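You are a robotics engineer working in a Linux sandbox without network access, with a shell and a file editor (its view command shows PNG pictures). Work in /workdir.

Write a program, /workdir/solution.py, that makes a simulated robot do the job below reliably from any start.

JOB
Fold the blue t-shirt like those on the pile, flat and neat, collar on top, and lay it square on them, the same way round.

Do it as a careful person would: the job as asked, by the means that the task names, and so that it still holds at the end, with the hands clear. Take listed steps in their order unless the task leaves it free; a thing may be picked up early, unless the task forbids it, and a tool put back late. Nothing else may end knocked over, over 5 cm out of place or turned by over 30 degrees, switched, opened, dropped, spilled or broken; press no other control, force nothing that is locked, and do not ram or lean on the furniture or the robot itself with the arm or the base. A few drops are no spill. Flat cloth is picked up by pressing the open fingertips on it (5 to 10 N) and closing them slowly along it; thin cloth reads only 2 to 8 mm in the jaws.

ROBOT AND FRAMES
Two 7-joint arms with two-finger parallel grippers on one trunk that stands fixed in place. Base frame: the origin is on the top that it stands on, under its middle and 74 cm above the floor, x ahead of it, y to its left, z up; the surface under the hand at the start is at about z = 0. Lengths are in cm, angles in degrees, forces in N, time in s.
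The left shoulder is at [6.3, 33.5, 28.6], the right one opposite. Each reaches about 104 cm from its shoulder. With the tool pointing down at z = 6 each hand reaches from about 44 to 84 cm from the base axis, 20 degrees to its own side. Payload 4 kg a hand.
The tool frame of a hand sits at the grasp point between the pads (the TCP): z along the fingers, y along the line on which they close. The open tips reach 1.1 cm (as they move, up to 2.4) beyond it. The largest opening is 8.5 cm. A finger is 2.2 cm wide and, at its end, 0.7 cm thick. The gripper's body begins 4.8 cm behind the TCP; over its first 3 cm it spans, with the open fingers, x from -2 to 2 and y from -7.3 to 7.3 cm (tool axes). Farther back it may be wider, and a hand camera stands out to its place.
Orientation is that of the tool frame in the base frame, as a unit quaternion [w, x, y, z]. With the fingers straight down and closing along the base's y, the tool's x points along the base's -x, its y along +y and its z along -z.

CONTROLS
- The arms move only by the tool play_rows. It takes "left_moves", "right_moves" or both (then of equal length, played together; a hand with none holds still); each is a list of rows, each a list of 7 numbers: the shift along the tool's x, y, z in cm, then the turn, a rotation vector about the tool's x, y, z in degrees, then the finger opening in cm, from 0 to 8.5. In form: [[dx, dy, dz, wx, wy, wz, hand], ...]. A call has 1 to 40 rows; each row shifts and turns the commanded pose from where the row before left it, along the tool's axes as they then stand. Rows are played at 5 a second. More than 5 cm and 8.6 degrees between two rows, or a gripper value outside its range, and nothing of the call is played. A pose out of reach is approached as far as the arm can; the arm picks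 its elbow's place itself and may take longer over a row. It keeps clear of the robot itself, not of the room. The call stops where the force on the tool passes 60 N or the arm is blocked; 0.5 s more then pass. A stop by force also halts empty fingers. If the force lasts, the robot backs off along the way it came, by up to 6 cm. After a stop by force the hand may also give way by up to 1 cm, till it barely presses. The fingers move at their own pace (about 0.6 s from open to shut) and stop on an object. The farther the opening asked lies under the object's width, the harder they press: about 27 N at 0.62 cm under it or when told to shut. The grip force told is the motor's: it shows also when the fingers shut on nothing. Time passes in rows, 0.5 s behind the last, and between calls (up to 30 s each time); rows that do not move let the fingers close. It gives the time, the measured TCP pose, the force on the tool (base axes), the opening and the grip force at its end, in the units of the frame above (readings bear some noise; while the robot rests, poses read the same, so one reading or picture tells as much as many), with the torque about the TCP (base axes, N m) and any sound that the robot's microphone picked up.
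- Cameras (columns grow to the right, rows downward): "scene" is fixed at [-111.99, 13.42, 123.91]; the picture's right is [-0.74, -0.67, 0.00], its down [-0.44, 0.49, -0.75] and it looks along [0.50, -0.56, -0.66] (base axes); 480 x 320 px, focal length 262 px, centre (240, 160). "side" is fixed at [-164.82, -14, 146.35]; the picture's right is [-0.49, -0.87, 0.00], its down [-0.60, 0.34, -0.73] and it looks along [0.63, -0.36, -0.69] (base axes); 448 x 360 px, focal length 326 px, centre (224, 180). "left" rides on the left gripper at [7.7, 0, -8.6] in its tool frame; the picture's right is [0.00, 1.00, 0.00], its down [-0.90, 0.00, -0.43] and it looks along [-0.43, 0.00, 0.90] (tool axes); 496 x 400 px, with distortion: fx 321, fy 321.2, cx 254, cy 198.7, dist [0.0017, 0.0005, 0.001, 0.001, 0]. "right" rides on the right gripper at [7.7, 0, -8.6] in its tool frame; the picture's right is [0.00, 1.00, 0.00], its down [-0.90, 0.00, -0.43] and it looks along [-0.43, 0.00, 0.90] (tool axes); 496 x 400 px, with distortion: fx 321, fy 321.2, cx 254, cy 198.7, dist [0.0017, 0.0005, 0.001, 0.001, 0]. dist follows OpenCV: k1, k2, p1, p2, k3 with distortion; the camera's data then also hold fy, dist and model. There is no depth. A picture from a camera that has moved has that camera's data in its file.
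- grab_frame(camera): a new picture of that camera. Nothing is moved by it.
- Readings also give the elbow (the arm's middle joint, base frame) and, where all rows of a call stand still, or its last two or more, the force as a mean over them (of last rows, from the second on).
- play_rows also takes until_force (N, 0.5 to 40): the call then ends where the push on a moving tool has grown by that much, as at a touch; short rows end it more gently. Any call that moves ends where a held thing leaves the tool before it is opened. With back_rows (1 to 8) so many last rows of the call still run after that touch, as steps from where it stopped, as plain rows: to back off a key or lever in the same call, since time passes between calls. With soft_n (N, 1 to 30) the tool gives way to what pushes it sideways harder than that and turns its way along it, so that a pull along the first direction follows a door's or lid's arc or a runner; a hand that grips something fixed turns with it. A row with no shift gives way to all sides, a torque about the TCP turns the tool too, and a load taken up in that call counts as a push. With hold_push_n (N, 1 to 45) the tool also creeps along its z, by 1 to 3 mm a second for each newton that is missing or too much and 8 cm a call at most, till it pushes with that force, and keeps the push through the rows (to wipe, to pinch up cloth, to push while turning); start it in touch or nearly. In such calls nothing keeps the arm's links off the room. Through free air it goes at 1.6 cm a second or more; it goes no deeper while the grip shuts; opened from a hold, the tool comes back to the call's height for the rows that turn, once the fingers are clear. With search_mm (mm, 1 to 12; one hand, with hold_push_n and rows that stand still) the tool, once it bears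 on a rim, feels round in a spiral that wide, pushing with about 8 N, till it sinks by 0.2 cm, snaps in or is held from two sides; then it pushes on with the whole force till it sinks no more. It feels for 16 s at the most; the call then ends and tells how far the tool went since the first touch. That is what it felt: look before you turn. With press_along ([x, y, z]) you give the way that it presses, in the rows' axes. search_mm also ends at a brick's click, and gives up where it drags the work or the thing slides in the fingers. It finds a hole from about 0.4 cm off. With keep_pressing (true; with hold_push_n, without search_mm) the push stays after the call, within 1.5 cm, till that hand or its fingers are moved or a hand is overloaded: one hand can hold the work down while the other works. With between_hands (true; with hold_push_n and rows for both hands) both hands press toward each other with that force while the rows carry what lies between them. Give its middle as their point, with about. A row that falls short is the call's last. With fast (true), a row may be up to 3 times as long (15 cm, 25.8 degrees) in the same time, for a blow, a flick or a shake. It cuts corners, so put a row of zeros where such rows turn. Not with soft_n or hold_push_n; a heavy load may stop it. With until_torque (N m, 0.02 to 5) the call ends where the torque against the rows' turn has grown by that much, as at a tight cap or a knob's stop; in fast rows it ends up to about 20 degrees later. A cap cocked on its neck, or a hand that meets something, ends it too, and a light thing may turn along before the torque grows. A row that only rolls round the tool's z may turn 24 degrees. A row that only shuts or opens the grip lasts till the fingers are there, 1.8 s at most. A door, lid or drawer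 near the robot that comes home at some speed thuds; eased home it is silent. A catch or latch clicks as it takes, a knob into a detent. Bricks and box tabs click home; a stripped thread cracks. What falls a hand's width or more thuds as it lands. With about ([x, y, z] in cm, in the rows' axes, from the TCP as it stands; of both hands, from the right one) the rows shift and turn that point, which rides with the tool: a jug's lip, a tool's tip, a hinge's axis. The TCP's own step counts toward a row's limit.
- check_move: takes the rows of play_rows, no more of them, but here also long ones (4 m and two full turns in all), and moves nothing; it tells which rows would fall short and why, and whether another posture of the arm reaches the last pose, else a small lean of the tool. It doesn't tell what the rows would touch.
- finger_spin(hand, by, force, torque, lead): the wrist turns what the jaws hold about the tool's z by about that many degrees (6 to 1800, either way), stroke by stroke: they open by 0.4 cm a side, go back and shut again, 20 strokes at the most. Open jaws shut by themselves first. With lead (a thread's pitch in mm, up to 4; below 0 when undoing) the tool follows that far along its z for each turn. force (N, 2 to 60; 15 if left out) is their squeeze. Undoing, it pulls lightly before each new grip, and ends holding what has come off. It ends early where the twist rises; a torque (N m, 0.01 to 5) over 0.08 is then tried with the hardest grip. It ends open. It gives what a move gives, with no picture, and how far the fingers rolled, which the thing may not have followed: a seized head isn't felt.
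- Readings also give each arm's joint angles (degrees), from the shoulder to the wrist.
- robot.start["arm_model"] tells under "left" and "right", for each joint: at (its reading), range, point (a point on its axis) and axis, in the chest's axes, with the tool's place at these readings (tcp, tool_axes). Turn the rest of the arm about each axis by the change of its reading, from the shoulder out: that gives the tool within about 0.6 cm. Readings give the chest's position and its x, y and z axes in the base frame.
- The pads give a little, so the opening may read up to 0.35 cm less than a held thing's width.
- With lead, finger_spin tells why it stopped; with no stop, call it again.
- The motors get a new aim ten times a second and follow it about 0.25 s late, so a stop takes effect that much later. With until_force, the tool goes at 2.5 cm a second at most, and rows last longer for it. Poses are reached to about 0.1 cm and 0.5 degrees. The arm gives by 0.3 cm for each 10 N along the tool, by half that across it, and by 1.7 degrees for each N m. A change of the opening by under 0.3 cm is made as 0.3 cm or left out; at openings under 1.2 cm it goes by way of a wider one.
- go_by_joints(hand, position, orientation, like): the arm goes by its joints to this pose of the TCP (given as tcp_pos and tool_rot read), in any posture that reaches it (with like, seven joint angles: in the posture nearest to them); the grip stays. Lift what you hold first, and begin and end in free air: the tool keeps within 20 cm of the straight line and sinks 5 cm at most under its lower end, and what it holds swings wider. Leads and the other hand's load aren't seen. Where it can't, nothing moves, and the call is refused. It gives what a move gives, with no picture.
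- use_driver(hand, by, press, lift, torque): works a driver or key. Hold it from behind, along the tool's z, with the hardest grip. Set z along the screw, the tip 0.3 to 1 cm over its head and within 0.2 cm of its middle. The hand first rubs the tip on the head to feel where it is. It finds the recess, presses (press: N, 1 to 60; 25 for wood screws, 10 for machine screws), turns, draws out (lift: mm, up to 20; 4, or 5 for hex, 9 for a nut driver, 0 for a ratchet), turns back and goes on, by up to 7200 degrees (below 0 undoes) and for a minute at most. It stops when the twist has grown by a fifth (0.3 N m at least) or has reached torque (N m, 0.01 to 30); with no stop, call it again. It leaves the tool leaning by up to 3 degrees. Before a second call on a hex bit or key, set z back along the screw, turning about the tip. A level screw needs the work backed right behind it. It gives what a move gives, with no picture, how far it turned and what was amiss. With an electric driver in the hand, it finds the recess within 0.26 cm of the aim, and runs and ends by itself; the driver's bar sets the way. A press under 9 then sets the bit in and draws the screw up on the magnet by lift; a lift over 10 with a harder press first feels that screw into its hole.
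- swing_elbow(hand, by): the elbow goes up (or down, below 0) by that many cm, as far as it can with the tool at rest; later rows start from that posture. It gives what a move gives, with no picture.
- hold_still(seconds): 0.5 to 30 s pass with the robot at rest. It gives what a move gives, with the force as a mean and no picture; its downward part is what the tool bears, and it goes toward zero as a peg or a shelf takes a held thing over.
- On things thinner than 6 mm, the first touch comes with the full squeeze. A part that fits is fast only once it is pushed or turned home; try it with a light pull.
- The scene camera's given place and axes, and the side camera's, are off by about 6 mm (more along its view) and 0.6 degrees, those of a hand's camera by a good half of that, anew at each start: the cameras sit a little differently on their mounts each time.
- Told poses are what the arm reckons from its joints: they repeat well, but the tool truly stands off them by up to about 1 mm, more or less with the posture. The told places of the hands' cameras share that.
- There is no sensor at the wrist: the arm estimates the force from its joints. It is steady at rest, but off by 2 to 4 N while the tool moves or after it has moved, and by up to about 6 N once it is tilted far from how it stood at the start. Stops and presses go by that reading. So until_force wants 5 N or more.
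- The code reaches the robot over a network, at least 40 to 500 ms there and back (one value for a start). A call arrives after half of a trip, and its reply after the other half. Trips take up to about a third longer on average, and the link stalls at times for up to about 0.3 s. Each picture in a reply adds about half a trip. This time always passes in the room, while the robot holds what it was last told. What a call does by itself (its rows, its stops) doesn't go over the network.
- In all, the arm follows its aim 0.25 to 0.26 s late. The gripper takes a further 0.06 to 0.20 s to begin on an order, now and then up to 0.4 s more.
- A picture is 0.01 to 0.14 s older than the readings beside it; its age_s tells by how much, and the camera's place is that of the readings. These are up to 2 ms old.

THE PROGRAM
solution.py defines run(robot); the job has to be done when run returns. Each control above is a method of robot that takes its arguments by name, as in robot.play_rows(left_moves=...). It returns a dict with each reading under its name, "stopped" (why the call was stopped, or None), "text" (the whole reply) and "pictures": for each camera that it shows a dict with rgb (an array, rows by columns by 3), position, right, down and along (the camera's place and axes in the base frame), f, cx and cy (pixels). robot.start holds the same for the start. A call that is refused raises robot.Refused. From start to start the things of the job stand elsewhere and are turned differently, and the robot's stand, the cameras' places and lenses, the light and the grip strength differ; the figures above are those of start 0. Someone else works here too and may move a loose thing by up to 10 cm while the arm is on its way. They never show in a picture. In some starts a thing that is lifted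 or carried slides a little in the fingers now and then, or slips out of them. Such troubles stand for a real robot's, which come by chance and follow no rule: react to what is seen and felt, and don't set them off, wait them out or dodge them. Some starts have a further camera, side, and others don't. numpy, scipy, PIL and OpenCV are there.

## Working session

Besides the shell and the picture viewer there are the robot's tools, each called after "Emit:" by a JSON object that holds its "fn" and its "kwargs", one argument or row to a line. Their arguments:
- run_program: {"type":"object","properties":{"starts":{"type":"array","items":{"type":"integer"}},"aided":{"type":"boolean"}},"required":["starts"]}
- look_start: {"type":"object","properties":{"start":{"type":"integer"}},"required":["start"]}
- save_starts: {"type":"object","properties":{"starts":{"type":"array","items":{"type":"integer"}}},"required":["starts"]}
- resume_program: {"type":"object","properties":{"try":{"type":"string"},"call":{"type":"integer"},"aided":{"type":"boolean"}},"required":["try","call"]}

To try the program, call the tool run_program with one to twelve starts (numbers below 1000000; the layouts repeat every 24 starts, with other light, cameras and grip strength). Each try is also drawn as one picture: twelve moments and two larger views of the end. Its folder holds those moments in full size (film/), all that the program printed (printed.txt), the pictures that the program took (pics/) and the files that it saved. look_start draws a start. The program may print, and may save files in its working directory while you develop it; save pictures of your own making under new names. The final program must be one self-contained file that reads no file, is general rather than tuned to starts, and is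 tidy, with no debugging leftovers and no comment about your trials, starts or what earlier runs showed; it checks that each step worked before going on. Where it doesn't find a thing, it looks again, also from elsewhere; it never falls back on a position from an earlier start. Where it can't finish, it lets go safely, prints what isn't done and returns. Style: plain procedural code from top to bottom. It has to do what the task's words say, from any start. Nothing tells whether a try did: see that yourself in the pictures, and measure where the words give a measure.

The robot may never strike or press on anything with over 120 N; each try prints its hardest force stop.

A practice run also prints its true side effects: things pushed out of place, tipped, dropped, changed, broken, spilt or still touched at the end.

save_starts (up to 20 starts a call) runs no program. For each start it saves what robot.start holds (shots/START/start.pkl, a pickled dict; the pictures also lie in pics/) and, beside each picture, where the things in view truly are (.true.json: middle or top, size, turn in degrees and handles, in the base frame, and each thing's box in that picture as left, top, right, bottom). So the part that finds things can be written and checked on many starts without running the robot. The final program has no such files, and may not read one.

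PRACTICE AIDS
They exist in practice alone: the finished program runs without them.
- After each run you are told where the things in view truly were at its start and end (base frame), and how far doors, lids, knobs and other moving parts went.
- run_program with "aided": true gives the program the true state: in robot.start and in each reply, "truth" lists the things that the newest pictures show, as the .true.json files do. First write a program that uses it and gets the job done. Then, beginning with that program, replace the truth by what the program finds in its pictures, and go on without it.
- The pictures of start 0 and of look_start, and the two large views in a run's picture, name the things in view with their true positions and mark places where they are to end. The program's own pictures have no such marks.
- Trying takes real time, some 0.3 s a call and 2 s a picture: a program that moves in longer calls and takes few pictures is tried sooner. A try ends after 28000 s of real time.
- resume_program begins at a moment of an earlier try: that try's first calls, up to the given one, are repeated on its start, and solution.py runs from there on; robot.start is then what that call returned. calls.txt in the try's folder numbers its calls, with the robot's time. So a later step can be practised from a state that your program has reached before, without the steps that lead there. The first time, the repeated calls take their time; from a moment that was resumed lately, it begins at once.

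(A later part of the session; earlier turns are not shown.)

```bash
cd /workdir && cat job.py
```

```text
# ---------------------------------------------------------------- the job

def look(targets, height=52.0):
    """Bring hand cameras over points of the table and take their pictures."""
    goals = dict(state["pose"])
    for hand, xy in targets.items():
        waits = other(hand) in targets and goals[other(hand)] is state["pose"][other(hand)]
        goals[hand] = view_pose(hand, xy, height, None, None if waits else goals[other(hand)])
    go({hand: goals[hand] for hand in targets}, 8.5)
    return [picture(hand) for hand in targets]


def locate_wall():
    cams = [prepared(hand, state["reply"]) for hand in HANDS]
    for shift, lean in ((8, 0), (6, 20), (0, 20)):
        state["wall"] = find_wall(cams)
        if state["wall"]:
            return cams
        travel({hand: [state["pose"][hand] + [-shift, 0, shift, lean, 0, 0]] for hand in HANDS})
        cams += [picture(hand) for hand in HANDS]
    raise Trouble("the wall behind the table was not found")


def pile_in(cams, near, half, top):
    view = top_view(cams, near, half, top - 0.8)
    shapes = [folded_shape(view, *found) for found in find_prints(view)]
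    return min(filter(None, shapes), key=lambda shape: np.linalg.norm(shape["sun"] - near), default=None)


def on_pile(xy, margin):
    pile = state["pile"]
    offset = np.abs(local(pile["frame"], xy) - [0, pile["length"] / 2])
    return (offset < np.array([pile["width"], pile["length"]]) / 2 + margin).all(-1)


def unfolded_cloth(view):
    """The pieces of blue cloth that lie on the table apart from the pile."""
    out = from_wall(view["xy"])
    return blobs(view["blue"] & ~on_pile(view["xy"], 2.0) & (out > 0) & (out < TABLE_DEPTH), 60)


def locate_pile(cams):
    """Search along the table for the pile, measure it from above and feel its height."""
    for left, right in ((-35, -75), (-10, -50), (15, -100)):
        cams += look({"left": spot(left, 36), "right": spot(right, 44)})
        found = find_prints(top_view(cams, spot(-45, 35), 85, 3.0))
        for frame, cloth in sorted(found, key=lambda item: item[1].sum()):
            close = look({"right": frame[0]}, 54.0)
            state["pile"] = pile_in(close, frame[0], 35, 3.0)
            if state["pile"]:
                anchor(place(state["pile"]["frame"], 0, state["pile"]["length"] / 2))  # dbg
                touch = level_pose("right", np.r_[state["pile"]["sun"], 12], [state["pose"]["right"][5]])
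                go({"right": touch}, 0.0)
                play(steps_through({"right": [moved(touch, [0, 0, -11.5])]}, 0.5), until_force=6)
                state["top"] = state["pose"]["right"][2] - touch_height(touch)
                travel({"right": [touch]})
                state["pile"] = pile_in(close, frame[0], 35, state["top"]) or state["pile"]
                show("pile", state["pile"], state["top"])  # dbg
                return cams + close
    raise Trouble("the pile was not found")


def corners_in(cams, near, half):
    view = top_view(cams, near, half, 0.2)
    return [corner for cloth in unfolded_cloth(view) for corner in square_corners(*outline(view, cloth))]


def locate_hem(cams):
    """The hem's two corners, each with the direction of the hem there."""
    view = top_view(cams, spot(-30, 35), 85, 2.0)
    pieces = unfolded_cloth(view)
    near = view["xy"][pieces[0]].mean(0) if pieces else spot(0, 35)
    for along, out, height in ((0, 3, 54), (-10, 8, 48), (10, 8, 48), (0, -8, 54)):
        cam = look({"left": near + spot(along, out) - spot(0, 0)}, height)
        corners = corners_in(cam, near, 45)
        show("corners", [(c["tip"], c["flaw"]) for c in corners])  # dbg
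        pairs = [(a, b) for a in corners for b in corners if 24 < along_wall(a["tip"] - b["tip"])
                 and np.linalg.norm(b["tip"] - a["tip"]) < 52]
        if pairs:
            hem = dict(zip(HANDS, min(pairs, key=lambda pair: pair[0]["flaw"] + pair[1]["flaw"])))
            for hand, corner in hem.items():
                across = hem[other(hand)]["tip"] - corner["tip"]
                corner["hem"] = max(corner["back"], corner["ahead"], key=lambda edge: edge @ across)
            return hem
    raise Trouble("the hem's corners were not found")


def holds(hand):
    return 0.1 < state["opening"][hand] < 1.8


def inside(corner):
    return corner["tip"] + 2.8 * (corner["back"] + corner["ahead"])


def take_hem(hem):
    """Look at both corners again from close by, and pinch them."""
    for _ in range(4):
        grasps = best_pair(*[ridge_poses(hand, inside(hem[hand]), hem[hand]["hem"], 25) for hand in HANDS])[0]
        show("grasps", [g[3:].round().tolist() for g in grasps.values()])  # dbg
        hover = {hand: view_pose(hand, inside(hem[hand]), 27.0, [grasps[hand][5]]) for hand in HANDS}
        go(hover, 8.5)
        shifts = {}
        for hand in HANDS:
            seen = corners_in([picture(hand)], hem[hand]["tip"], 25)
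            shifts[hand] = min((c["tip"] - hem[hand]["tip"] for c in seen), key=np.linalg.norm, default=np.full(2, 99))
        show("shifts", [s.round(1).tolist() for s in shifts.values()])  # dbg
        if max(map(np.linalg.norm, shifts.values())) < 3:
            grasps = {hand: moved(grasps[hand], np.r_[shifts[hand], 0]) for hand in HANDS}
            pinch(grasps)
            if all(map(holds, HANDS)):
                return grasps
            let_go()
        go({"right": view_pose("right", state["pile"]["sun"], 54.0)})
        hem = locate_hem([])
    raise Trouble("the hem was not picked up")


def easiest(hand, choice, beside=None, room=0.0):
    """The least strained of some poses with their costs, and its whole cost."""
    costs = strain(hand, choice[0], beside, room) + choice[1]
    return choice[0][costs.argmin()], costs.min()


def lay_place():
    """Where along the wall the shirt can be spread out and folded, clear of the pile and of the robot."""
    def cost(along):
        clash = sum(max(0.0, 31 - abs(along_wall(foot) - along)) ** 2
                    for foot in (np.zeros(2), *SHOULDER.values()) if from_wall(foot) < 50)
        for hand, x in (("left", 20), ("right", -20)):
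            upright = np.r_[0, 0, 0, 0, 0, heading(spot(along + x, 44) - SHOULDER[hand][:2]) + 180]
            poses, leaning = loose(spot(along + x, 44, 29), upright, 0, LEVEL)
            clash += (strain(hand, poses) + 6 * leaning).min()
        clash += ridge_pair(spot(along - 24, 18), spot(along - 21, 39), spot(0, 1) - spot(0, 0), 45)[1]
        clash += ridge_pair(spot(along - 11.5, 16), spot(along - 11.5, 39))[1]
        return clash + 0.3 * max(0.0, first + 42 - along) ** 2 + 0.15 * along

    first = along_wall(state["pile"]["sun"])
    return min(first + np.arange(24, 64, 2.0), key=cost)


def lay_face_down(grasps):
    """Hang the shirt out by its hem, lay its upper half on its face and the lower half on that."""
    centre = lay_place()
    show("centre", centre - along_wall(state["pile"]["sun"]))  # dbg

    def level(out, height, lean=0):
        return (spot(centre + V.span, out, height), spot(centre - V.span, out, height), lean * state["wall"][0])

    left, right = tips()
    middle = from_wall((left + right) / 2)
    carry(grasps, [(left + 5 * UP, right + 5 * UP, LEVEL), level(middle - 10, 30), level(22, 58), level(12, 70)], 5.0, loose)
    wait(0.6)
    film()  # dbg
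    carry(grasps, [level(V.touch, 70), level(V.touch + 1, 68), level(V.touch + V.trail * 0.6, 64.5), level(V.touch + V.trail, 61), level(V.touch + 25, 52),
                   level(V.turn - 8, 38), level(V.turn, 27), level(V.turn - 5, 26),
                   level(V.end + 4, 5, -30), level(V.end, 1.5, -45)], 3.5, loose)
    let_go(sweep=V.sweep * state["wall"][0])
    return spot(centre, 5), -state["wall"][0]


def overview(near, z):
    """Look down on a place with the hand on its side, the other one being up and out of the way."""
    first = along_wall(state["pile"]["frame"][0])
    hand, aside = ("left", spot(first - 8, 36, 42)) if along_wall(near) > first + 20 else ("right", spot(first + 50, 20, 36))
    aside = level_pose(other(hand), aside, state["pose"][other(hand)][5] + np.arange(-90, 91, 15))
    yaws = heading(state["wall"][0]) + np.array([-180, 180] if hand == "right" else [-180, 0, 180, 360])
    go({other(hand): aside, hand: view_pose(hand, near, 56.0, yaws, aside)}, 8.5)
    return top_view([picture(hand)], near, 45, z)


def neck_middle(rim):
    """The x about which the line of shoulders and collar is most nearly symmetric."""
    marks = np.arange(-22, 22.1, 0.5)
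    line = np.array([rim[np.abs(rim[:, 0] - x) < 0.4, 1].min(initial=40.0) for x in marks])
    shifts, arm = np.arange(-4, 4.1, 0.25), np.arange(2, 13, 0.5)
    flaws = [np.interp(x + arm, marks, line) - np.interp(x - arm, marks, line) for x in shifts]
    return shifts[np.argmin([np.abs(flaw - np.median(flaw / arm) * arm * 0.5).mean() for flaw in flaws])]


def side_edge(rim, side, top, bottom):
    x = side * rim[(side * rim[:, 0] > 7) & (rim[:, 1] > top) & (rim[:, 1] < bottom), 0]
    return np.median(x[x > x.max() - 2.5]) if len(x) > 4 else None


def end_edge(rim):
    return np.median(rim[(np.abs(rim[:, 0]) < 10) & (rim[:, 1] > 25), 1])


def back_frame(frame):
    """The frame at the collar of the shirt that lies on its face, its rim in that frame, and the view."""
    view = overview(place(frame, 0, 25), 0.6)
    cloth = min(unfolded_cloth(view), key=lambda piece: np.linalg.norm(view["xy"][piece].mean(0) - place(frame, 0, 20)))
    rim, real = outline(view, cloth)
    rim = rim[real & ~on_pile(rim, 2.5)]
    x, y = local(frame, rim).T
    slope = edge_line(*[axis[(np.abs(x) < 19) & (y > 26)] for axis in (x, y)])[1]
    frame = frame[0], direction(heading(frame[1]) + np.degrees(np.arctan(slope)))
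    flat = local(frame, rim)
    length = end_edge(flat)
    left, right = (side_edge(flat, side, length - 7, length - 2) for side in (1, -1))
    flat = flat - [(left - right) / 2, 0]
    collar = np.mean([flat[(side * flat[:, 0] > 3) & (side * flat[:, 0] < 11), 1].min() for side in (1, -1)])
    frame = place(frame, (left - right) / 2 + 0.5 * neck_middle(flat), collar), frame[1]
    show("shirt", frame, length - collar, left + right, neck_middle(flat))  # dbg
    return frame, local(frame, rim)


def take_fold(left, right, gap=4.0, drift=LEVEL, surface=0.0):
    """Pinch a ridge along the line through two points of the cloth."""
    grasps = ridge_pair(left, right)[0]
    go({hand: moved(grasps[hand], [0, 0, 9 + surface]) for hand in HANDS}, gap)
    pinch(grasps, gap, surface, {hand: drift for hand in HANDS})
    return grasps


def work_shift():
    """How far the pile has to go to the left and toward the wall for both hands to reach all over it."""
    collar = state["pile"]["frame"][0]
    for back in (0.0, from_wall(collar) - 10):
        out = from_wall(collar) - back + 10 - from_wall(SHOULDER["left"])
        left = max(0.0, along_wall(SHOULDER["left"] - np.r_[collar, 0]) - np.sqrt(100.5 ** 2 - out ** 2) + 14)
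        if along_wall(SHOULDER["right"] - np.r_[collar, 0]) - left > 34:
            break
    return left, back


def turn_over(frame, rim, along):
    """Lift the shirt's right edge, draw it along and turn it face up, with its other side under it."""
    length, inward = end_edge(rim), -left_of(frame[1])
    rows = V.end + V.below - from_wall(frame[0]), length - 3.3
    edge = side_edge(rim, -1, length - 6, length - 2)
    show("side", edge, rows)  # dbg
    grasps = take_fold(*[place(frame, V.inset - edge, y) for y in rows], V.gap)
    radius = V.under + edge - V.inset - V.gap / 2
    goal = spot(along, 6), -state["wall"][0]

    def here(x, z):
        return (*[place(frame, x - edge, y, z) for y in rows], LEVEL)

    def there(x, z, lean=0):
        return (*[place(goal, x, y, z) for y in rows], lean * inward)

    carry(grasps, [here(V.inset + 1, 4), here(V.inset + 4, 0.6 * radius), there(-V.lead, 0.88 * radius + 1), there(-3, 0.96 * radius + 1, -10),
                   there(0.2 * radius, 0.87 * radius + 1, -20), there(0.85 * radius, 0.2 * radius + 1, -50), there(radius, 1.6, -55)], 3.5)
    let_go(sweep=V.sweep * inward)
    return place(goal, V.under, 0), goal[1]


def push_pile(goal, x, y):
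    """Push the pile by its foot, along its own x or y, till that side is where the goal frame has it."""
    pile = state["pile"]
    size = np.array([pile["width"], pile["length"]]) / 2
    side = [0, size[1]] - np.array([x, y]) * (size + 1.8)
    start, stop = place(pile["frame"], *(side - 2.5 * np.array([x, y]))), place(goal, *side)
    way = place(goal, x, y) - goal[0]
    stop = start + way * ((stop - start) @ way)
    poses, costs = ridge_poses("right", start, way)
    poses[:, :3] += [0, 0, 0.5] + 1.25 * rotation(poses).apply([0, 0, 1]) + np.outer(np.sin(np.radians(np.abs(poses[:, 3:5] @ way))), UP)
    costs += 0.01 * (poses[:, 3:5] @ way - 25 * (x < 0 or y > 0)) ** 2
    for shift in (13 * UP, np.r_[stop - start, 0], np.r_[stop - start, 13]):
        costs += strain("right", moved(poses, shift), state["pose"]["left"])
    first = poses[costs.argmin()]
    last = moved(first, np.r_[stop - start, 0])
    go({"right": moved(first, [0, 0, 13])}, 8.5)
    travel({"right": [first]})
    travel({"right": [last]}, None, 1.5)
    travel({"right": [moved(last, np.r_[-2 * way, 0]), moved(last, np.r_[-2.5 * way, 13])]})
    pile["frame"] = pile["frame"][0] + way * ((goal[0] - pile["frame"][0]) @ way), goal[1]


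def print_frame(view, near):
    """The frame at the sun nearest to a place, square to the fold below it, and the cloth's rim in it."""
    prints = sorted(find_prints(view), key=lambda found: np.linalg.norm(found[0][0] - near))
    if not prints or np.linalg.norm(prints[0][0][0] - near) > 20:
        raise Trouble("the shirt's print was not found")
    frame, (rim, real) = prints[0][0], outline(view, prints[0][1])
    for _ in range(2):
        x, y = local(frame, rim[real]).T
        end = edge_line(*[axis[(np.abs(x) < 10) & (y > 9) & (y < 25)] for axis in (x, y)])
        frame = frame[0], direction(heading(frame[1]) + np.degrees(np.arctan(end[1] if end else 0)))
    return frame, local(frame, rim[real])


def roll_onto_pile(near):
    """Lift the shirt by its left fold line and lay it on the pile, first one side under it and then the other."""
    pile, top = state["pile"], state["top"]
    frame = print_frame(overview(place(pile["frame"], 0, 18), top - 0.8), place(pile["frame"], 0, 19))[0]
    pile["frame"] = place(frame, *-pile["sun_at"]), frame[1]
    show("pile", pile["frame"])  # dbg
    frame, rim = print_frame(overview(near + 7 * frame[1], 0.6), near)
    x, y = rim.T
    tips_at = [rim[np.argmin(y + 99 * ((side * x < 2) | (side * x > 12)))] for side in (1, -1)]
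    middle, collar = np.mean(tips_at, 0)
    length = np.median(y[(np.abs(x) < 10) & (y > 9) & (y < 25)]) - collar
    frame = place(frame, 0, collar), frame[1]
    show("shirt", frame, length, middle, collar)  # dbg
    rows = V.row, length - 3.5
    grasps = take_fold(place(frame, V.line + 0.6 * middle, rows[0]), place(frame, V.line, rows[1]), V.jaw)
    inward, down = -left_of(pile["frame"][1]), (pile["length"] - length) / 2
    half, taken = V.line, V.jaw / 2 - 0.5
    hang = 23.3 + half - taken

    def here(x, z):
        return (*[place(frame, x, y, z) for y in rows], LEVEL)

    def there(x, z, lean=0):
        return (*[place(pile["frame"], x, y + down, top + z) for y in rows], lean * inward)

    land, radius = 23.3 - 2 * half - V.land, 2 * half - taken
    carry(grasps, [here(half - 1, 4), here(2, 20), here(-8, top + hang), there(land + 12, hang + 3), there(land, hang + 2)], 3.5)
    film("scene", "side")  # dbg
    carry(grasps, [there(land, hang), there(-half - V.loop, radius), there(-half, radius, -10),
                   there(0.3 * radius - half, 0.8 * radius, -20), there(0.85 * radius - half, 0.25 * radius + 1, -45),
                   there(radius - half + V.pull, 1.8, -V.lean)], 3.0)
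    let_go(sweep=V.brush * inward)


@guarded  # dbg
def run(robot):
    pick_variant(robot)  # dbg
    state.update(robot=robot, pose={}, opening={}, white={}, grip={hand: 8.5 for hand in HANDS})
    note(robot.start)
    cams = locate_pile(locate_wall())
    truth_table(robot)  # dbg
    pile = state["pile"]
    home, pile["sun_at"] = pile["frame"], local(pile["frame"], pile["sun"])
    left, back = work_shift()
    show("shift", left, back)  # dbg
    work = place(home, left, -back), home[1]
    frame = lay_face_down(take_hem(locate_hem(cams)))
    frame = turn_over(*back_frame(frame), along_wall(work[0]) + 18.5)
    if back:
        push_pile(work, 0, -1)
    push_pile(work, 1, 0)
    roll_onto_pile(place(frame, 0, 17.5))
    overview(place(pile["frame"], 0, 16), 5)
    show("end", pile["frame"])  # dbg
    film("scene", "side")  # dbg
    push_pile(home, -1, 0)
    if back:
        push_pile(home, 0, 1)
    overview(place(pile["frame"], 0, 16), 5)
    show("end", pile["frame"])  # dbg
```

```bash
cd /workdir && sed -n 60,362p job_022.py
```

```text
                show("pile", state["pile"], state["top"])  # dbg
                return cams + close
    raise Trouble("the pile was not found")


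def corners_in(cams, near, half):
    view = top_view(cams, near, half, 0.2)
    return [corner for cloth in unfolded_cloth(view) for corner in square_corners(*outline(view, cloth))]


def locate_hem(cams):
    """The hem's two corners, for the left hand the one on the right and the other way round."""
    view = top_view(cams, spot(-30, 35), 85, 2.0)
    pieces = unfolded_cloth(view)
    near = view["xy"][pieces[0]].mean(0) if pieces else spot(0, 35)
    for along, out, height in ((0, 3, 54), (-10, 8, 48), (10, 8, 48), (0, -8, 54)):
        cam = look({"left": near + spot(along, out) - spot(0, 0)}, height)
        corners = corners_in(cam, near, 45)
        show("corners", [(c["tip"], c["flaw"]) for c in corners])  # dbg
        pairs = [(a, b) for a in corners for b in corners if 24 < along_wall(b["tip"] - a["tip"])
                 and np.linalg.norm(b["tip"] - a["tip"]) < 52]
        if pairs:
            return dict(zip(HANDS, min(pairs, key=lambda pair: pair[0]["flaw"] + pair[1]["flaw"])))
    raise Trouble("the hem's corners were not found")


def holds(hand):
    return 0.1 < state["opening"][hand] < 1.8


def corner_grasp(hand, corner, beside):
    """A grasp just inside a corner, from which the wrist can turn half way round."""
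    tip = np.r_[corner["tip"] + 2.8 * (corner["back"] + corner["ahead"]), 0]
    return level_pose(hand, tip, np.arange(-120, 400, 10), beside, 100.0)


def take_corner(hand, corner):
    for _ in range(4):
        beside = state["pose"][other(hand)]
        grasp = corner_grasp(hand, corner, beside)
        go({hand: level_pose(hand, tip_of(grasp) + 13 * UP, [grasp[5]], beside)}, 8.5)
        seen = corners_in([picture(hand)], corner["tip"], 25)
        if not seen:
            seen = corners_in(look({hand: corner["tip"]}, 42.0), corner["tip"], 25)
            corner = min(seen, key=lambda c: np.linalg.norm(c["tip"] - corner["tip"]), default=corner)
            continue
        before, corner = corner, min(seen, key=lambda c: np.linalg.norm(c["tip"] - corner["tip"]))
        show("corner", corner["tip"], before["tip"])  # dbg
        if np.linalg.norm(corner["tip"] - before["tip"]) < 3:
            grasp[:2] += corner["tip"] - before["tip"]
            pinch({hand: grasp})
            if holds(hand):
                return grasp
            let_go([hand])
    raise Trouble("a corner of the hem was not picked up")


def easiest(hand, choice, beside=None, room=0.0):
    """The least strained of some poses with their costs, and its whole cost."""
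    costs = strain(hand, choice[0], beside, room) + choice[1]
    return choice[0][costs.argmin()], costs.min()


def lay_place():
    """Where along the wall the shirt can be spread out, clear of the pile and of the robot."""
    def cost(along):
        clash = sum(max(0.0, 31 - abs(along_wall(foot) - along)) ** 2
                    for foot in (np.zeros(2), *SHOULDER.values()) if from_wall(foot) < 54)
        for hand, x in (("left", 21.5), ("right", -21.5)):
            upright = np.r_[0, 0, 0, 0, 0, heading(spot(along + x, 47) - SHOULDER[hand][:2]) + 180]
            poses, leaning = loose(spot(along + x, 47, 3), upright, 0, LEVEL)
            clash += (strain(hand, poses) + 6 * leaning).min()
        clash += sum(ridge_pair(spot(along + x, 16), spot(along + x, 38))[1] for x in (-14, 14))
        return clash + 0.3 * max(0.0, first + 42 - along) ** 2 + 0.15 * along

    first = along_wall(state["pile"]["sun"])
    return min(first + np.arange(24, 70, 2.0), key=cost)


def spread_out(hem):
    """Take the hem's corners crosswise, turn the shirt round, hang it out and lay it on its back."""
    pile = state["pile"]
    go({"right": view_pose("right", pile["sun"] - 8 * left_of(state["wall"][0]), 54.0)})
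    grasps = {"left": take_corner("left", hem["left"])}
    pivot = hem["right"]["tip"]
    arm = grasps["left"][:2] - pivot
    wanted = moved(corner_grasp("right", hem["right"], None), [0, 0, 10])
    waits = []
    for turn in range(15, 91, 15):
        tip = np.r_[pivot + 0.85 * np.linalg.norm(arm) * direction(heading(arm) + turn), 11 + turn / 10]
        waits.append(loose(tip, grasps["left"], turn, LEVEL))
        if easiest("left", waits[-1], wanted, 3.0)[1] < 3:
            break
    show("wait", turn)  # dbg
    waits[-1] = (waits[-1][0], waits[-1][1] + strain("left", waits[-1][0], wanted, 3.0))
    travel(plan({"left": [(moved(state["pose"]["left"], [0, 0, 4])[None], 0.0)] + waits}))
    grasps["right"] = take_corner("right", hem["right"])

    centre = lay_place()
    show("centre", spot(centre, 0))  # dbg
    left, right = tips()
    bearing = heading(state["wall"][0]) + wrap(heading(left - right) - heading(state["wall"][0]))
    stations = [(left + 4 * UP, right + 10 * UP, LEVEL)]
    for share in np.arange(1, 7) / 6:
        middle = spot(centre, 22) + (1 - share) ** 2 * ((left + right)[:2] / 2 - spot(centre, 22))
        half = (15 + 4 * share) * direction(bearing + share * (heading(left_of(state["wall"][0])) - bearing))
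        height = 14 + 44 * share
        stations.append((np.r_[middle + half, height], np.r_[middle - half, height], LEVEL))

    def level(out, height):
        return spot(centre + span / 2, out, height), spot(centre - span / 2, out, height), LEVEL

    span = 38.0
    carry(grasps, stations + [level(14, 76)], 5.0, loose)
    span = stretch(9.0) - 0.5
    film()  # dbg
    carry(grasps, [level(*point) for point in ((6, 72), (5, 66), (44, 26), (45, 18), (45, 4))], 4.0, loose)
    let_go()
    return centre


def survey(near, z=0.6):
    """Look down on the shirt with the right hand: its print's frame, and its rim with what is truly rim."""
    for along, out in ((0, 0), (-8, 5), (8, 5)):
        aside = np.r_[spot(max(along_wall(near), along_wall(state["pile"]["sun"]) + 20) + 30, 22, 38), 0, 0, 0]
        aside[5] = heading(aside[:2] - SHOULDER["left"][:2]) + 180
        yaws = heading(state["wall"][0]) + np.array([-180, 0, 180, 360])
        go({"left": aside, "right": view_pose("right", near + spot(along, out) - spot(0, 0), 56.0, yaws, aside)}, 8.5)
        view = top_view([picture("right")], near, 45, z)
        prints = sorted(find_prints(view), key=lambda found: np.linalg.norm(found[0][0] - near))
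        if prints and np.linalg.norm(prints[0][0][0] - near) < 20:
            return prints[0][0], *outline(view, prints[0][1])
    raise Trouble("the shirt's print was not found")


def shirt_frame(near):
    """The frame at the collar of the shirt on the table, and its rim in that frame."""
    frame, rim, real = survey(near)
    rim = rim[real & ~on_pile(rim, 2.5)]
    collar = collar_height(*local(frame, rim).T)
    show("shirt", frame, collar)  # dbg
    if collar is None:
        raise Trouble("the shirt's collar was not found")
    state["sun"] = max(-collar, state.get("sun", 0.0))
    frame = (place(frame, 0, -state["sun"]), frame[1])
    return frame, local(frame, rim)


def side_edge(rim, side, top, bottom):
    x = side * rim[(side * rim[:, 0] > 9) & (rim[:, 1] > top) & (rim[:, 1] < bottom), 0]
    return np.median(x) if len(x) > 4 else None


def end_edge(rim):
    return np.median(rim[(np.abs(rim[:, 0]) < 11) & (rim[:, 1] > 25), 1])


def take_fold(left, right):
    """Pinch a ridge along the line through two points of the cloth."""
    grasps = ridge_pair(left, right)[0]
    go({hand: moved(grasps[hand], [0, 0, 9]) for hand in HANDS}, 4.0)
    pinch(grasps)
    return grasps


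def fold_hem_under(frame, rim):
    line = state["pile"]["length"] + 1.7
    left, right = (min(side_edge(rim, side, line - 7, line) or 23.0, 24.0) - 2.7 for side in (1, -1))
    show("sides", left, right)  # dbg
    middle, span = (left - right) / 2, left + right

    def level(y, height, lean=0):
        return (place(frame, middle + span / 2, y, height), place(frame, middle - span / 2, y, height),
                -lean * frame[1])

    grasps = take_fold(place(frame, left, line), place(frame, -right, line))
    carry(grasps, [level(line - 1.5, 4), level(line - 12.5, 17), level(10, 31), level(6, 40)])
    span = stretch(9.0) - 0.5
    film()  # dbg
    back = 5.0 - from_wall(frame[0])
    carry(grasps, [level(back, 38.5), level(back + 3, 34), level(back + line / 2 + 2, line / 2),
                   level(back + line - 1, 5, 20), level(back + line + 2.5, 1, 30)], 3.5)
    let_go()
    return place(frame, 0, back + 20)


def lay_by_shoulders(frame, rim):
    line = state["pile"]["length"] + 1.7
    drop = np.mean([np.median(rim[(np.abs(rim[:, 0] - x) < 1) & (rim[:, 1] < 14), 1]) for x in (15.5, -15.5)]) + 2.7
    span = 31.0

    def level(y, height, lean=0):
        return place(frame, span / 2, y, height), place(frame, -span / 2, y, height), lean * frame[1]

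    grasps = take_fold(place(frame, 15.5, drop), place(frame, -15.5, drop))
    carry(grasps, [level(drop + 1.5, 4), level(20, 20), level(16, 50), level(10, 64)], 5.0)
    span = stretch(9.0) - 0.5
    film()  # dbg
    back = 7.0 - from_wall(frame[0])
    carry(grasps, [level(back + 3, 62), level(back + 6, 57), level(back + line + 1, line - drop - 1.5),
                   level(back + drop + 4, 5, 30), level(back + drop - 0.5, 1, 40)], 4.0)
    let_go()
    return place(frame, 0, back + 20)


def fold_side_under(frame, rim, side):
    half = state["pile"]["width"] / 2
    ends = (half + 0.6, 10.5), (half + 1.4, end_edge(rim) - 4)
    show("length", end_edge(rim))  # dbg

    def level(inward, height, lean=0):
        return (*[place(frame, side * (x - inward), y + 0.02 * (y - 20), height) for x, y in ends],
                lean * side * left_of(frame[1]))

    grasps = take_fold(*[place(frame, side * x, y) for x, y in ends])
    carry(grasps, [level(2, 4), level(9, 14), level(V.lift - 3, V.lift)])
    film()  # dbg
    carry(grasps, [level(V.lift - 6, V.lift - 3), level(8, 10), level(2.5, 4, 20), level(0.3, 1.3, 30)], 3.0)
    let_go()


def lay_on_pile(frame, rim):
    pile, top = state["pile"], state["top"]
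    length = end_edge(rim)
    left, right = (side_edge(rim, side, 12, length - 4) for side in (1, -1))
    show("package", length, left, right, [side_edge(rim, s, a, b) for a, b in ((8, 14), (length - 9, length - 3)) for s in (1, -1)])  # dbg
    frame = (place(frame, (left - right) / 2, 0), frame[1])
    row, half = length - 2.6, (left + right) / 2 - 3.8
    goal = (pile["length"] + length) / 2 - 2.6
    turn = wrap(heading(pile["frame"][1]) - heading(frame[1]))

    def here(y, height):
        return place(frame, half, y, height), place(frame, -half, y, height), LEVEL

    def there(y, height, lean=0):
        return (place(pile["frame"], half + 0.3, y, height), place(pile["frame"], -half - 0.3, y, height),
                -lean * pile["frame"][1])

    options = []
    for short in np.arange(V.short, 22, 2.5):
        choices, endings = [], []
        for hand, start, stop in zip(HANDS, here(row, 0), there(goal - short, top + 1.5)):
            poses, costs = ridge_poses(hand, start, left_of(frame[1]))
            ends = [easiest(hand, hinged(stop, grasp, turn, LEVEL)) for grasp in poses]
            choices.append((poses, costs + [cost for _, cost in ends]))
            endings.append(np.array([pose for pose, _ in ends]))
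        options.append((*best_pair(*choices, clashes(*endings) + 0.7 * short), short))
    grasps, _, short = min(options, key=lambda option: option[1])
    show("short", short, _, [g[3:].round().tolist() for g in grasps.values()])  # dbg
    go({hand: moved(grasps[hand], [0, 0, 9]) for hand in HANDS}, 4.0)
    pinch(grasps)
    end = goal - short
    if V.hang:
        carry(grasps, [here(row - 1.5, 4), here(row - 14, 19), here(8, 33), here(8, row + 8), there(end - row - 1, top + row + 4)])
        wait(1.0)
        film("scene", "side")  # dbg
        start = end - row - 1
    else:
        carry(grasps, [here(row - 1.5, 4), here(row - 8, 14), here(row - 14, 22)])
        start = local(pile["frame"], place(frame, 0, row - 14))[1]
        carry(grasps, [there(start, 22)])
        film("scene", "side")  # dbg
    if V.hang:
        carry(grasps, [there(start, top + row + 1), there(start + 5, top + row - 4), there(end - 4, top + 6, 10), there(end, top + 1.5, 15)], 3.0)
    else:
        carry(grasps, [there(end - 10, top + 10), there(end - 4, top + 6, 10), there(end, top + 1.5, 15)], 3.0)
    let_go()
    return length, (left - right) / 2, short


def slide_home(length, middle, short):
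    pile, top = state["pile"], state["top"]
    frame, _, _ = survey(place(pile["frame"], 0, 17 - short / 2), top + 1)
    frame = (place(frame, middle, -state["sun"]), frame[1])
    start, stop = place(frame, 0, length - 3.2), place(pile["frame"], 0, (pile["length"] + length) / 2 - 3.2)
    show("slide", frame, start, stop)  # dbg
    grasp = ridge_poses("right", start, left_of(frame[1]))[0][0]
    go({"right": moved(grasp, [0, 0, top + 9])}, 4.0)
    pinch({"right": grasp}, 4.0, top)
    held = state["pose"]["right"]
    travel({"right": [moved(held, [0, 0, 1.5]), moved(held, np.r_[stop - start, 1.5]), moved(held, np.r_[stop - start, 0.5])]}, None, 1.5)
    let_go(["right"])


@guarded  # dbg
def run(robot):
    pick_variant(robot)  # dbg
    state.update(robot=robot, pose={}, opening={}, white={}, grip={hand: 8.5 for hand in HANDS})
    note(robot.start)
    cams = locate_pile(locate_wall())
    truth_table(robot)  # dbg
    hem = locate_hem(cams)
    centre = spread_out(hem)
    frame, rim = shirt_frame(spot(centre, 20))
    near = (fold_hem_under if V.half == 1 else lay_by_shoulders)(frame, rim)
    for side in (1, -1):
        frame, rim = shirt_frame(near - 3 * frame[1])
        fold_side_under(frame, rim, side)
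        near = place(frame, 0, 20)
    frame, rim = shirt_frame(near - 3 * frame[1])
    slide_home(*lay_on_pile(frame, rim))
    show("end", survey(place(state["pile"]["frame"], 0, 15), state["top"] + 1)[0])  # dbg
    film("scene", "side")  # dbg
```

```bash
cd /workdir && cat dbg.py var.py go.sh mk.sh dd.sh dry.py fake.py res.py fl.py kin.py
```

```text
import time, builtins, traceback, sys
LOGF = [None]
def print(*a, **k):
    if os.environ.get('FAKE'): return builtins.print(*a)
    if LOGF[0] is None: LOGF[0] = open('log.txt', 'w')
    builtins.print(*a, file=LOGF[0], flush=True)
def guarded(f):
    def g(robot):
        try: f(robot)
        except Exception as e:
            print(traceback.format_exc()); builtins.print('EXC', repr(e)[:150])
    return g
T0 = time.time()
TB = {}
def table(ang, D, pile):
    n = direction(ang); t = left_of(n)
    TB.update(n=n, t=t, D=D, u0=np.array(pile[:2]) @ t, ang=ang); state['wall'] = (n, D)
def T(u, w, z=None):
    p = TB['t'] * (u + TB['u0']) + TB['n'] * (TB['D'] - w)
    return p if z is None else np.r_[p, z]
def UW(p):
    p = np.array(p, float)
    if not TB: return p[:3].round(1).tolist()
    return np.r_[p[:2] @ TB['t'] - TB['u0'], TB['D'] - p[:2] @ TB['n'], p[2:3]].round(1).tolist()
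def log(tag):
    r = state['reply']
    print(f"[{time.time()-T0:.0f}s t={r.get('t')}] {tag}", r['stopped'] or '', *[f"{h[0]}:{UW(r[h+'_tcp_pos'])} {state['pose'][h][3:].round().astype(int).tolist()} Fz{r[h+'_ft_force'][2]} o{r[h+'_opening']}" for h in HANDS], *[f'{k}: {v}' for k, v in r.items() if 'reach' in k or 'sound' in k or 'short' in k or 'clear' in k], flush=True)
    print('      J', *[f"{np.round(r[h+'_joint angles']).astype(int).tolist()} dE{np.linalg.norm(arm_joints(h,state['pose'][h][None])[0][0]-r[h+'_elbow']):.0f} c{strain(h,state['pose'][h][None],state['pose'][other(h)])[0]:.0f}" for h in HANDS], *[f"{h[0]}err{np.abs(q-r[h+'_joint angles']).max():.0f} w{w:.0f}" for h,(q,w) in state.pop('pred',{}).items()])
def log_truth(r):
    for t in r.get('truth', []):
        if t['name'] == 'blue t-shirt':
            s = f"   own {[UW(c) for c in t['own_corners']]} neck {UW(t['neck'])} open {t['lies_open']} top {t['top_z']}"
            if s != state.get('tr'): print(s); state['tr'] = s
def begin(robot):
    state.update(robot=robot, pose={}, opening={}, grip={}, white={})
    note(robot.start)
    state['grip'] = {h: (0.0 if state['opening'][h] < 1.5 else min(8.5, state['opening'][h])) for h in HANDS}
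def snap(*cams):
    for c in cams:
        try: picture(c)
        except state['robot'].Refused: pass
def hold(s):
    note(state['robot'].hold_still(seconds=s)); log('hold')

def log_plan(ways, choices):
    for h in choices:
        c = [strain(h, p[None], q)[0] for p, q in zip(ways[h], ways[other(h)])]
        if max(c) > 8 or VERBOSE: print('   plan', h, np.round(c).astype(int).tolist(), 'worst', UW(ways[h][int(np.argmax(c))]), ways[h][int(np.argmax(c))][3:].round())
VERBOSE = False

import pickle, os
NK = [0]
def keep(cam):
    NK[0] += 1
    pickle.dump((cam, dict(state['pose']), state.get('wall')), open(f'cam{NK[0]:02d}.pkl', 'wb'))
    print('   cam', NK[0])
def truth_table(robot):
    tr = robot.start.get('truth')
    if not tr: return
    pile = max((t for t in tr if t['name'].startswith('folded')), key=lambda t: t['centre'][2], default=None)
    if pile: print('   true pile', UW(pile['centre']), pile['yaw'] + 90 - TB['ang'])
def anchor(xy):
    w = state['wall']; table(heading(w[0]), w[1], xy); state['wall'] = w
    print('   R', UW(SHOULDER['right']), 'pole', UW([0, 0]), 'L', UW(SHOULDER['left']))
def film(*cams):
    for c in cams or ('scene',):
        try: log_truth(state['robot'].grab_frame(camera=c))
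        except state['robot'].Refused: pass
def show(tag, *xs):
    def f(x):
        if isinstance(x, dict): return {k: f(v) for k, v in x.items() if k not in ('cloth', 'view')}
        if isinstance(x, tuple) and len(x) == 2 and np.shape(x[0]) == np.shape(x[1]) == (2,): return ('F', UW(x[0]), round(float(wrap(heading(-x[1]) - heading(state['wall'][0]))), 1))
        if isinstance(x, (list, tuple)): return [f(v) for v in x]
        if isinstance(x, np.ndarray): return UW(x) if x.ndim == 1 else x.round(1).tolist()
        return round(float(x), 2) if isinstance(x, (float, np.floating)) else x
    print('   *', tag, *[f(x) for x in xs], flush=True)

def predict(steps, first):
    state['pred'] = {}
    if not state.get('wall'): return
    for h, poses in steps.items():
        q = np.array([state['reply'][h + '_joint angles']], float); w = 99
        for p in poses[first:first + 40]:
            q = follow(h, q, p); w = min(w, from_wall(linkage(h, q)[0][0, 3]))
        state['pred'][h] = q[0], w
# var.py "defaults" 29:"half=2" 30:"..."  -> opt.py, solution.py
import sys,pickle,os,numpy as np
D=eval('dict(%s)'%sys.argv[1]);T={}
for a in sys.argv[2:]:
    s,v=a.split(':',1);p=pickle.load(open(f'shots/{s}/start.pkl','rb'))['pictures']['scene']['position']
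    T[tuple(np.round(p,1).tolist())]=eval('dict(%s)'%v)
open('opt.py','w').write(f'''
class V: pass
def pick_variant(robot):
    d = dict({D!r}); d.update({T!r}.get(tuple(np.round(robot.start['pictures']['scene']['position'], 1).tolist()), {{}}))
    for k, v in d.items(): setattr(V, k, v)
    print('variant', d, os.getcwd())
''')
os.system('./mk.sh opt.py job.py')
D="span=21.6,turn=50,end=16.5,touch=3,trail=15,sweep=4,below=1.5,inset=3,gap=5,under=14,lead=11,row=10,line=14,jaw=5.5,land=1.5,loop=3,pull=0.5,lean=45,brush=3.5"
python3 var.py "$D" 6:"gap=4,inset=2.5,jaw=4,trail=14,brush=0" 11:"gap=6,inset=3.3,jaw=6.5,land=0,loop=5" 13:"land=3,loop=1,brush=0" 12:"gap=5,inset=2,row=11,pull=1.5" 14:"end=15,row=9,brush=0" 16:"sweep=0,below=2.5,land=0,loop=2" 18:"trail=17,end=18,turn=52,jaw=7,brush=0" 19:"span=22,land=-1.5,loop=4" 2:"jaw=5,pull=-0.5" 3:"gap=5" 15:"gap=5,brush=0"
#!/bin/bash
cat core.py motion.py dbg.py "$@" > solution.py && python3 -c "import ast;ast.parse(open('solution.py').read())"
#!/bin/bash
n=$#; h=$(( (n+1)/2 ))
(python3 dry.py ${@:1:$h} > /tmp/a.txt 2>&1 & python3 dry.py ${@:$((h+1))} > /tmp/b.txt 2>&1; wait); cat /tmp/a.txt /tmp/b.txt | grep -v '^$' | cut -c1-200 | head -${N:-45}
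# kinematic dry run with perception replaced by the truth: dry.py [-v] N...
import os,sys;os.environ['FAKE']='1'
import numpy as np,solution as S,fake,time
from util import *
V='-v' in sys.argv
if not V:
    S.log=lambda tag:None;S.predict=lambda *a:None;S.log_plan=lambda *a:None;S.print=lambda *a,**k:print(*a) if 'Traceback' in str(a[0]) else None
    S.show=lambda tag,*a:print('*',tag,np.round(a[0]),end=' ') if tag in('centre','shift') else None
S.keep=lambda c:None
for n in [int(a) for a in sys.argv[1:] if a!='-v']:
    print('\n=====',n,'AB'[int(LAY[n%24]['a']>20)]);S.TB.clear();S.state.clear();f=fake.Fake(n);t0=time.time()
    tr=f.start['truth'];sh=[t for t in tr if t['name']=='blue t-shirt'][0];P=LAY[n%24]['pile'];c=np.array(P['centre'][:2]);d=-S.direction(P['yaw']+90)
    A,B=[np.array(q[:2]) for q in sh['own_corners'][:2]]
    S.find_prints=lambda v:[((c+1.5*d,d),np.ones(1))]
    S.pile_in=lambda *a:{'frame':(c-17.4*d,d),'sun':c+1.5*d,'width':27.2,'length':35.1}
    e=S.unit(B-A);m=-S.left_of(e)
    K=[{'tip':A,'back':e,'ahead':m,'flaw':.3},{'tip':B,'back':-e,'ahead':m,'flaw':.3}]
    S.corners_in=lambda *a:K
    S.unfolded_cloth=lambda v:[np.linalg.norm(v['xy']-sh['centre'][:2],axis=-1)<10]
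    def shape(l,r):
        return np.array([(x,36) for x in np.arange(-r,l,.25)]+[(x,y) for x in(l,-r) for y in np.arange(5,36,.25)]+[(x,max(0,abs(x)-7)*.4) for x in np.arange(-r,l,.25)])
    def bf(fr):
        S.overview(S.place(fr,0,25),.6);return (S.place(fr,0,4),fr[1]),shape(23.3,23.3)
    def pf(view,near):
        return (near,-S.state['wall'][0]),shape(23.3,14)-[0,17.5]
    S.back_frame=bf;S.print_frame=pf
    pr=f.play_rows
    def play(**k):
        if 'until_force' in k:
            k.pop('until_force')
            for h in k: k[h]=k[h][:16]
        return pr(**k)
    f.play_rows=play
    S.run(f);print('\n sim t',round(f.t),'postures',f.np,'cpu',round(time.time()-t0))
# kinematic stand-in for the robot: pseudo-inverse arms; reports limits, wall and arm-arm nearness
import sys,json,numpy as np,importlib
from util import *
from scipy.spatial.transform import Rotation as R
from scipy.spatial.distance import cdist
import solution as S
H=('left','right')
class Fake:
    class Refused(Exception): pass
    def __init__(s,n):
        s.start=start(n);tr=[]
        for c in ('scene','side','left','right'):
            try: tr+=json.load(open(f'shots/{n}/pics/000_{c}.true.json'))['things']
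            except Exception: pass
        s.start['truth']=tr;s.r=dict(s.start);s.t=0;s.n=0;s.np=0
    def pts(s,h,r):
        P,tcp,ax,_=S.linkage(h,np.array([r[h+'_joint angles']]));P=P[0];tcp=tcp[0];ax=ax[0]
        return np.vstack([np.linspace(P[1]*[1,1,0],P[1],4),np.linspace(P[1],P[3],8),np.linspace(P[3],P[5],6),np.linspace(P[5],tcp-7*ax[:,2],5),tcp+ax@S.CAMERA_IN_TOOL]),tcp,ax
    def play_rows(s,fast=False,**k):
        r=dict(s.r);n=max(len(k.get(h+'_moves') or []) for h in H);assert n<=40;s.n+=1;bad={}
        def flag(key,v):
            if v>.3: bad[key]=max(bad.get(key,0),round(float(v),1))
        for i in range(n):
            for h in H:
                rows=k.get(h+'_moves')
                if not rows: continue
                x=rows[i];m=3 if fast else 1
                p=np.array(r[h+'_tcp_pos'],float);q=R.from_quat(np.roll(r[h+'_tool_rot'],-1))
                assert np.linalg.norm(x[:3])<=5*m and np.linalg.norm(x[3:6])<=8.6*m and 0<=x[6]<=8.5,x
                p=p+q.apply(x[:3]);q=q*R.from_rotvec(x[3:6],degrees=True)
                r[h+'_tcp_pos']=p.tolist();r[h+'_tool_rot']=np.roll(q.as_quat(),1).tolist();r[h+'_opening']=max(.36,x[6])
                pose=S.pose_of(p,q,0);a=np.array([r[h+'_joint angles']],float)
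                for _ in range(2): a=S.follow(h,a,pose)
                r[h+'_joint angles']=a[0].tolist();P,tcp,ax=s.pts(h,r);r[h+'_elbow']=P[11].tolist()
                lo,hi=np.transpose(s.start['arm_model'][h]['range'])
                for jn,v in enumerate(np.maximum(lo-a[0],a[0]-hi)): flag(f'{h[0]}q{jn+1}',v)
                flag(h[0]+'miss',np.linalg.norm(tcp-p)-.5)
                if S.state.get('wall'): flag(h[0]+'wall',9-S.from_wall(P[:-1]).min());flag(h[0]+'cam',5-S.from_wall(P[-1]))
                flag(h[0]+'mast',8-np.linalg.norm(P[:,:2],axis=1).min())
            flag('arms',12-cdist(s.pts('left',r)[0][:-1],s.pts('right',r)[0][:-1]).min())
        if bad:
            import traceback;st=[f.name for f in traceback.extract_stack() if f.filename.endswith('solution.py')]
            print('\n   !!','>'.join(x for x in st[2:] if x not in('travel','play')),bad,end=' ')
        s.t+=n*.2+.7;r['t']=round(s.t,1);s.r=r;return r
    def go_by_joints(s,hand,like,**k):
        s.r=dict(s.r);s.r[hand+'_joint angles']=like;s.r[hand+'_elbow']=s.pts(hand,s.r)[0][11].tolist();s.t+=4;s.np+=1;return s.r
    def swing_elbow(s,hand,by):
        c=S.postures(hand)[:19];like=c[S.linkage(hand,c)[0][:,3,2].argmax()].tolist();s.np-=1;return s.go_by_joints(hand,like)
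    def hold_still(s,seconds): s.t+=seconds;return s.r
    def grab_frame(s,camera):
        if camera not in s.start['pictures']: raise s.Refused()
        return {'pictures':s.start['pictures']}
# res.py RUN cols which... : rectified hand pictures of all starts of a run; which = cam index (negative from the end) or tag:i
import sys,glob,os,re;from util import *
runs=sorted(glob.glob(f'runs/{sys.argv[1]}_start*'),key=lambda r:int(r.split('start')[1]));cols=int(sys.argv[2]);ims=[];names=[]
only=os.environ.get('S');k=float(os.environ.get('K',4))
for r in runs:
    s=int(r.split('start')[1])
    if only and str(s) not in only.split(','): continue
    log=open(r+'/log.txt').read();fs=sorted(glob.glob(r+'/cam*.pkl'));L=LAY[s%24];fr=tframe(s);o=fr(0,0,0)[:2];t=fr(1,0,0)[:2]-o;n=fr(0,1,0)[:2]-o
    for w in sys.argv[3:]:
        tag=''
        if w.lstrip('-').isdigit(): f=fs[int(w)-(int(w)>0)]
        else:
            tag,i=w.split(':');m=[x for x in re.finditer(r'\* '+tag+'.*',log)]
            try: m=m[int(i)];f=fs[int(re.findall(r'cam (\d+)',log[:m.start()])[-1])-1]
            except IndexError: f=fs[-1];tag=''
        cam=pickle.load(open(f,'rb'))[0]
        if tag=='end':
            u,wc,a=map(float,re.search(r"\[([-\d.]+), ([-\d.]+)\], ([-\d.]+)\)",m.group()).groups());wc+=17.5
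            im=tortho(cam,s,5.2,u-21,u+21,wc-23,wc+23,k*1.6,False);a=np.radians(a)
            P=[(x*14.3*np.cos(a)-y*18.6*np.sin(a)-17.5*np.sin(a)*-1*0,x*14.3*np.sin(a)+y*18.6*np.cos(a)) for x,y in((1,1),(1,-1),(-1,-1),(-1,1))]
            cv2.polylines(im,[np.array([[(21-p[0]+17.5*np.sin(a))*k*1.6,(p[1]+23)*k*1.6] for p in P]).round().astype(np.int32)],True,(0,255,0))
        else:
            u0=12+12*(L['a']<20);im=tortho(cam,s,0.6,u0,u0+70,0,52,k)
        ims.append(im);names.append(f'{s} {os.path.basename(f)[3:5]}')
H=max(i.shape[0] for i in ims);W=max(i.shape[1] for i in ims)
cv2.imwrite('v/a.png',mont([np.pad(i,((0,H-i.shape[0]),(0,W-i.shape[1]),(0,0))) for i in ims],cols,None,names))
# fl.py RUN cols kinds idx... : scene/side pictures (idx-th of that kind) of all starts
import sys,glob,os;from util import *
runs=sorted(glob.glob(f'runs/{sys.argv[1]}_start*'),key=lambda r:int(r.split('start')[1]));cols=int(sys.argv[2]);ims=[];names=[];only=os.environ.get('S')
U,Wc,Z,R=eval(os.environ.get('AT','30,30,30,55'));W=int(os.environ.get('W',320))
for r in runs:
    s=int(r.split('start')[1])
    if only and str(s) not in only.split(','): continue
    for w in sys.argv[3:]:
        kind,i=w.split(':');fs=[f for f in sorted(glob.glob(f'{r}/pics/*_{kind}.png')) if '/000_' not in f]
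        try: f=fs[int(i)]
        except IndexError: continue
        c=loadpic(f);im=np.ascontiguousarray(c['rgb'][...,::-1])
        if 'dist' not in c:
            uv,z=proj(c,tframe(s)(U,Wc,Z));k=W/(2*c['f']*R/z)
            im=cv2.warpAffine(im,np.array([[k,0,W/2-k*uv[0]],[0,k,W/2-k*uv[1]]]),(W,W),flags=cv2.INTER_CUBIC)
        else: im=cv2.resize(im[:,48:448],(W,W))
        ims.append(im);names.append(f'{s} {os.path.basename(f)[:-4]}')
cv2.imwrite('v/a.png',mont(ims,cols,None,names))
import os,sys;os.environ['FAKE']='1'
import numpy as np,solution as S
from util import *
def setup(n):
    L=LAY[n];S.TB.clear();fr=tframe(n);o=fr(0,0,0)[:2];nn=o-fr(0,1,0)[:2]
    S.table(S.heading(nn),o@nn,L['pile']['centre'])
def seq(stations,swap=False):
    st=[(S.T(*a),S.T(*b)) for a,b,_ in stations]
    if swap: st=[s[::-1] for s in st]
    grasps,c0=S.ridge_pair(*st[0]);out=[round(c0)]
    for (l,r),(_,_,lean) in list(zip(st,stations))[1:]:
        tw=-lean*S.TB['t']
        pl=S.easiest('left',S.hinged(l,grasps['left'],0,tw))[0]
        pr,cr=S.easiest('right',S.hinged(r,grasps['right'],0,tw),pl)
        pl,cl=S.easiest('left',S.hinged(l,grasps['left'],0,tw),pr)
        out.append((round(S.strain('left',pl[None],pr)[0]),round(S.strain('right',pr[None],pl)[0])))
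    return out
if __name__=='__main__':
  for n,us,ws,sw in((0,(8,12,16),(9,15,22,30),(0,)),(3,(6,12,20,30,38),(9,),(0,1)),(7,(0,5,10),(9,15,22),(0,))):
    setup(n);print('layout',n)
    for swap in sw:
      for u in us:
        for w in ws:
            f=lambda x,z,l=0,w=w:((u+x,w+10,z),(u+x,w+32.5,z),l)
            p=14.5+2+28
            print(swap,u,w,'roll',seq([f(p,0,w=6),f(p-14,30,w=6),f(12,45),f(-6,39),f(-15,30),f(0,21,30),f(12,5.5,50)],swap),'flip end',seq([((27,16,0),(27,38,0),0),f(p-38,33,w=6),f(p-10,22,30,w=6),f(p+6,2,50,w=6)],swap) if w==9 else '')
```

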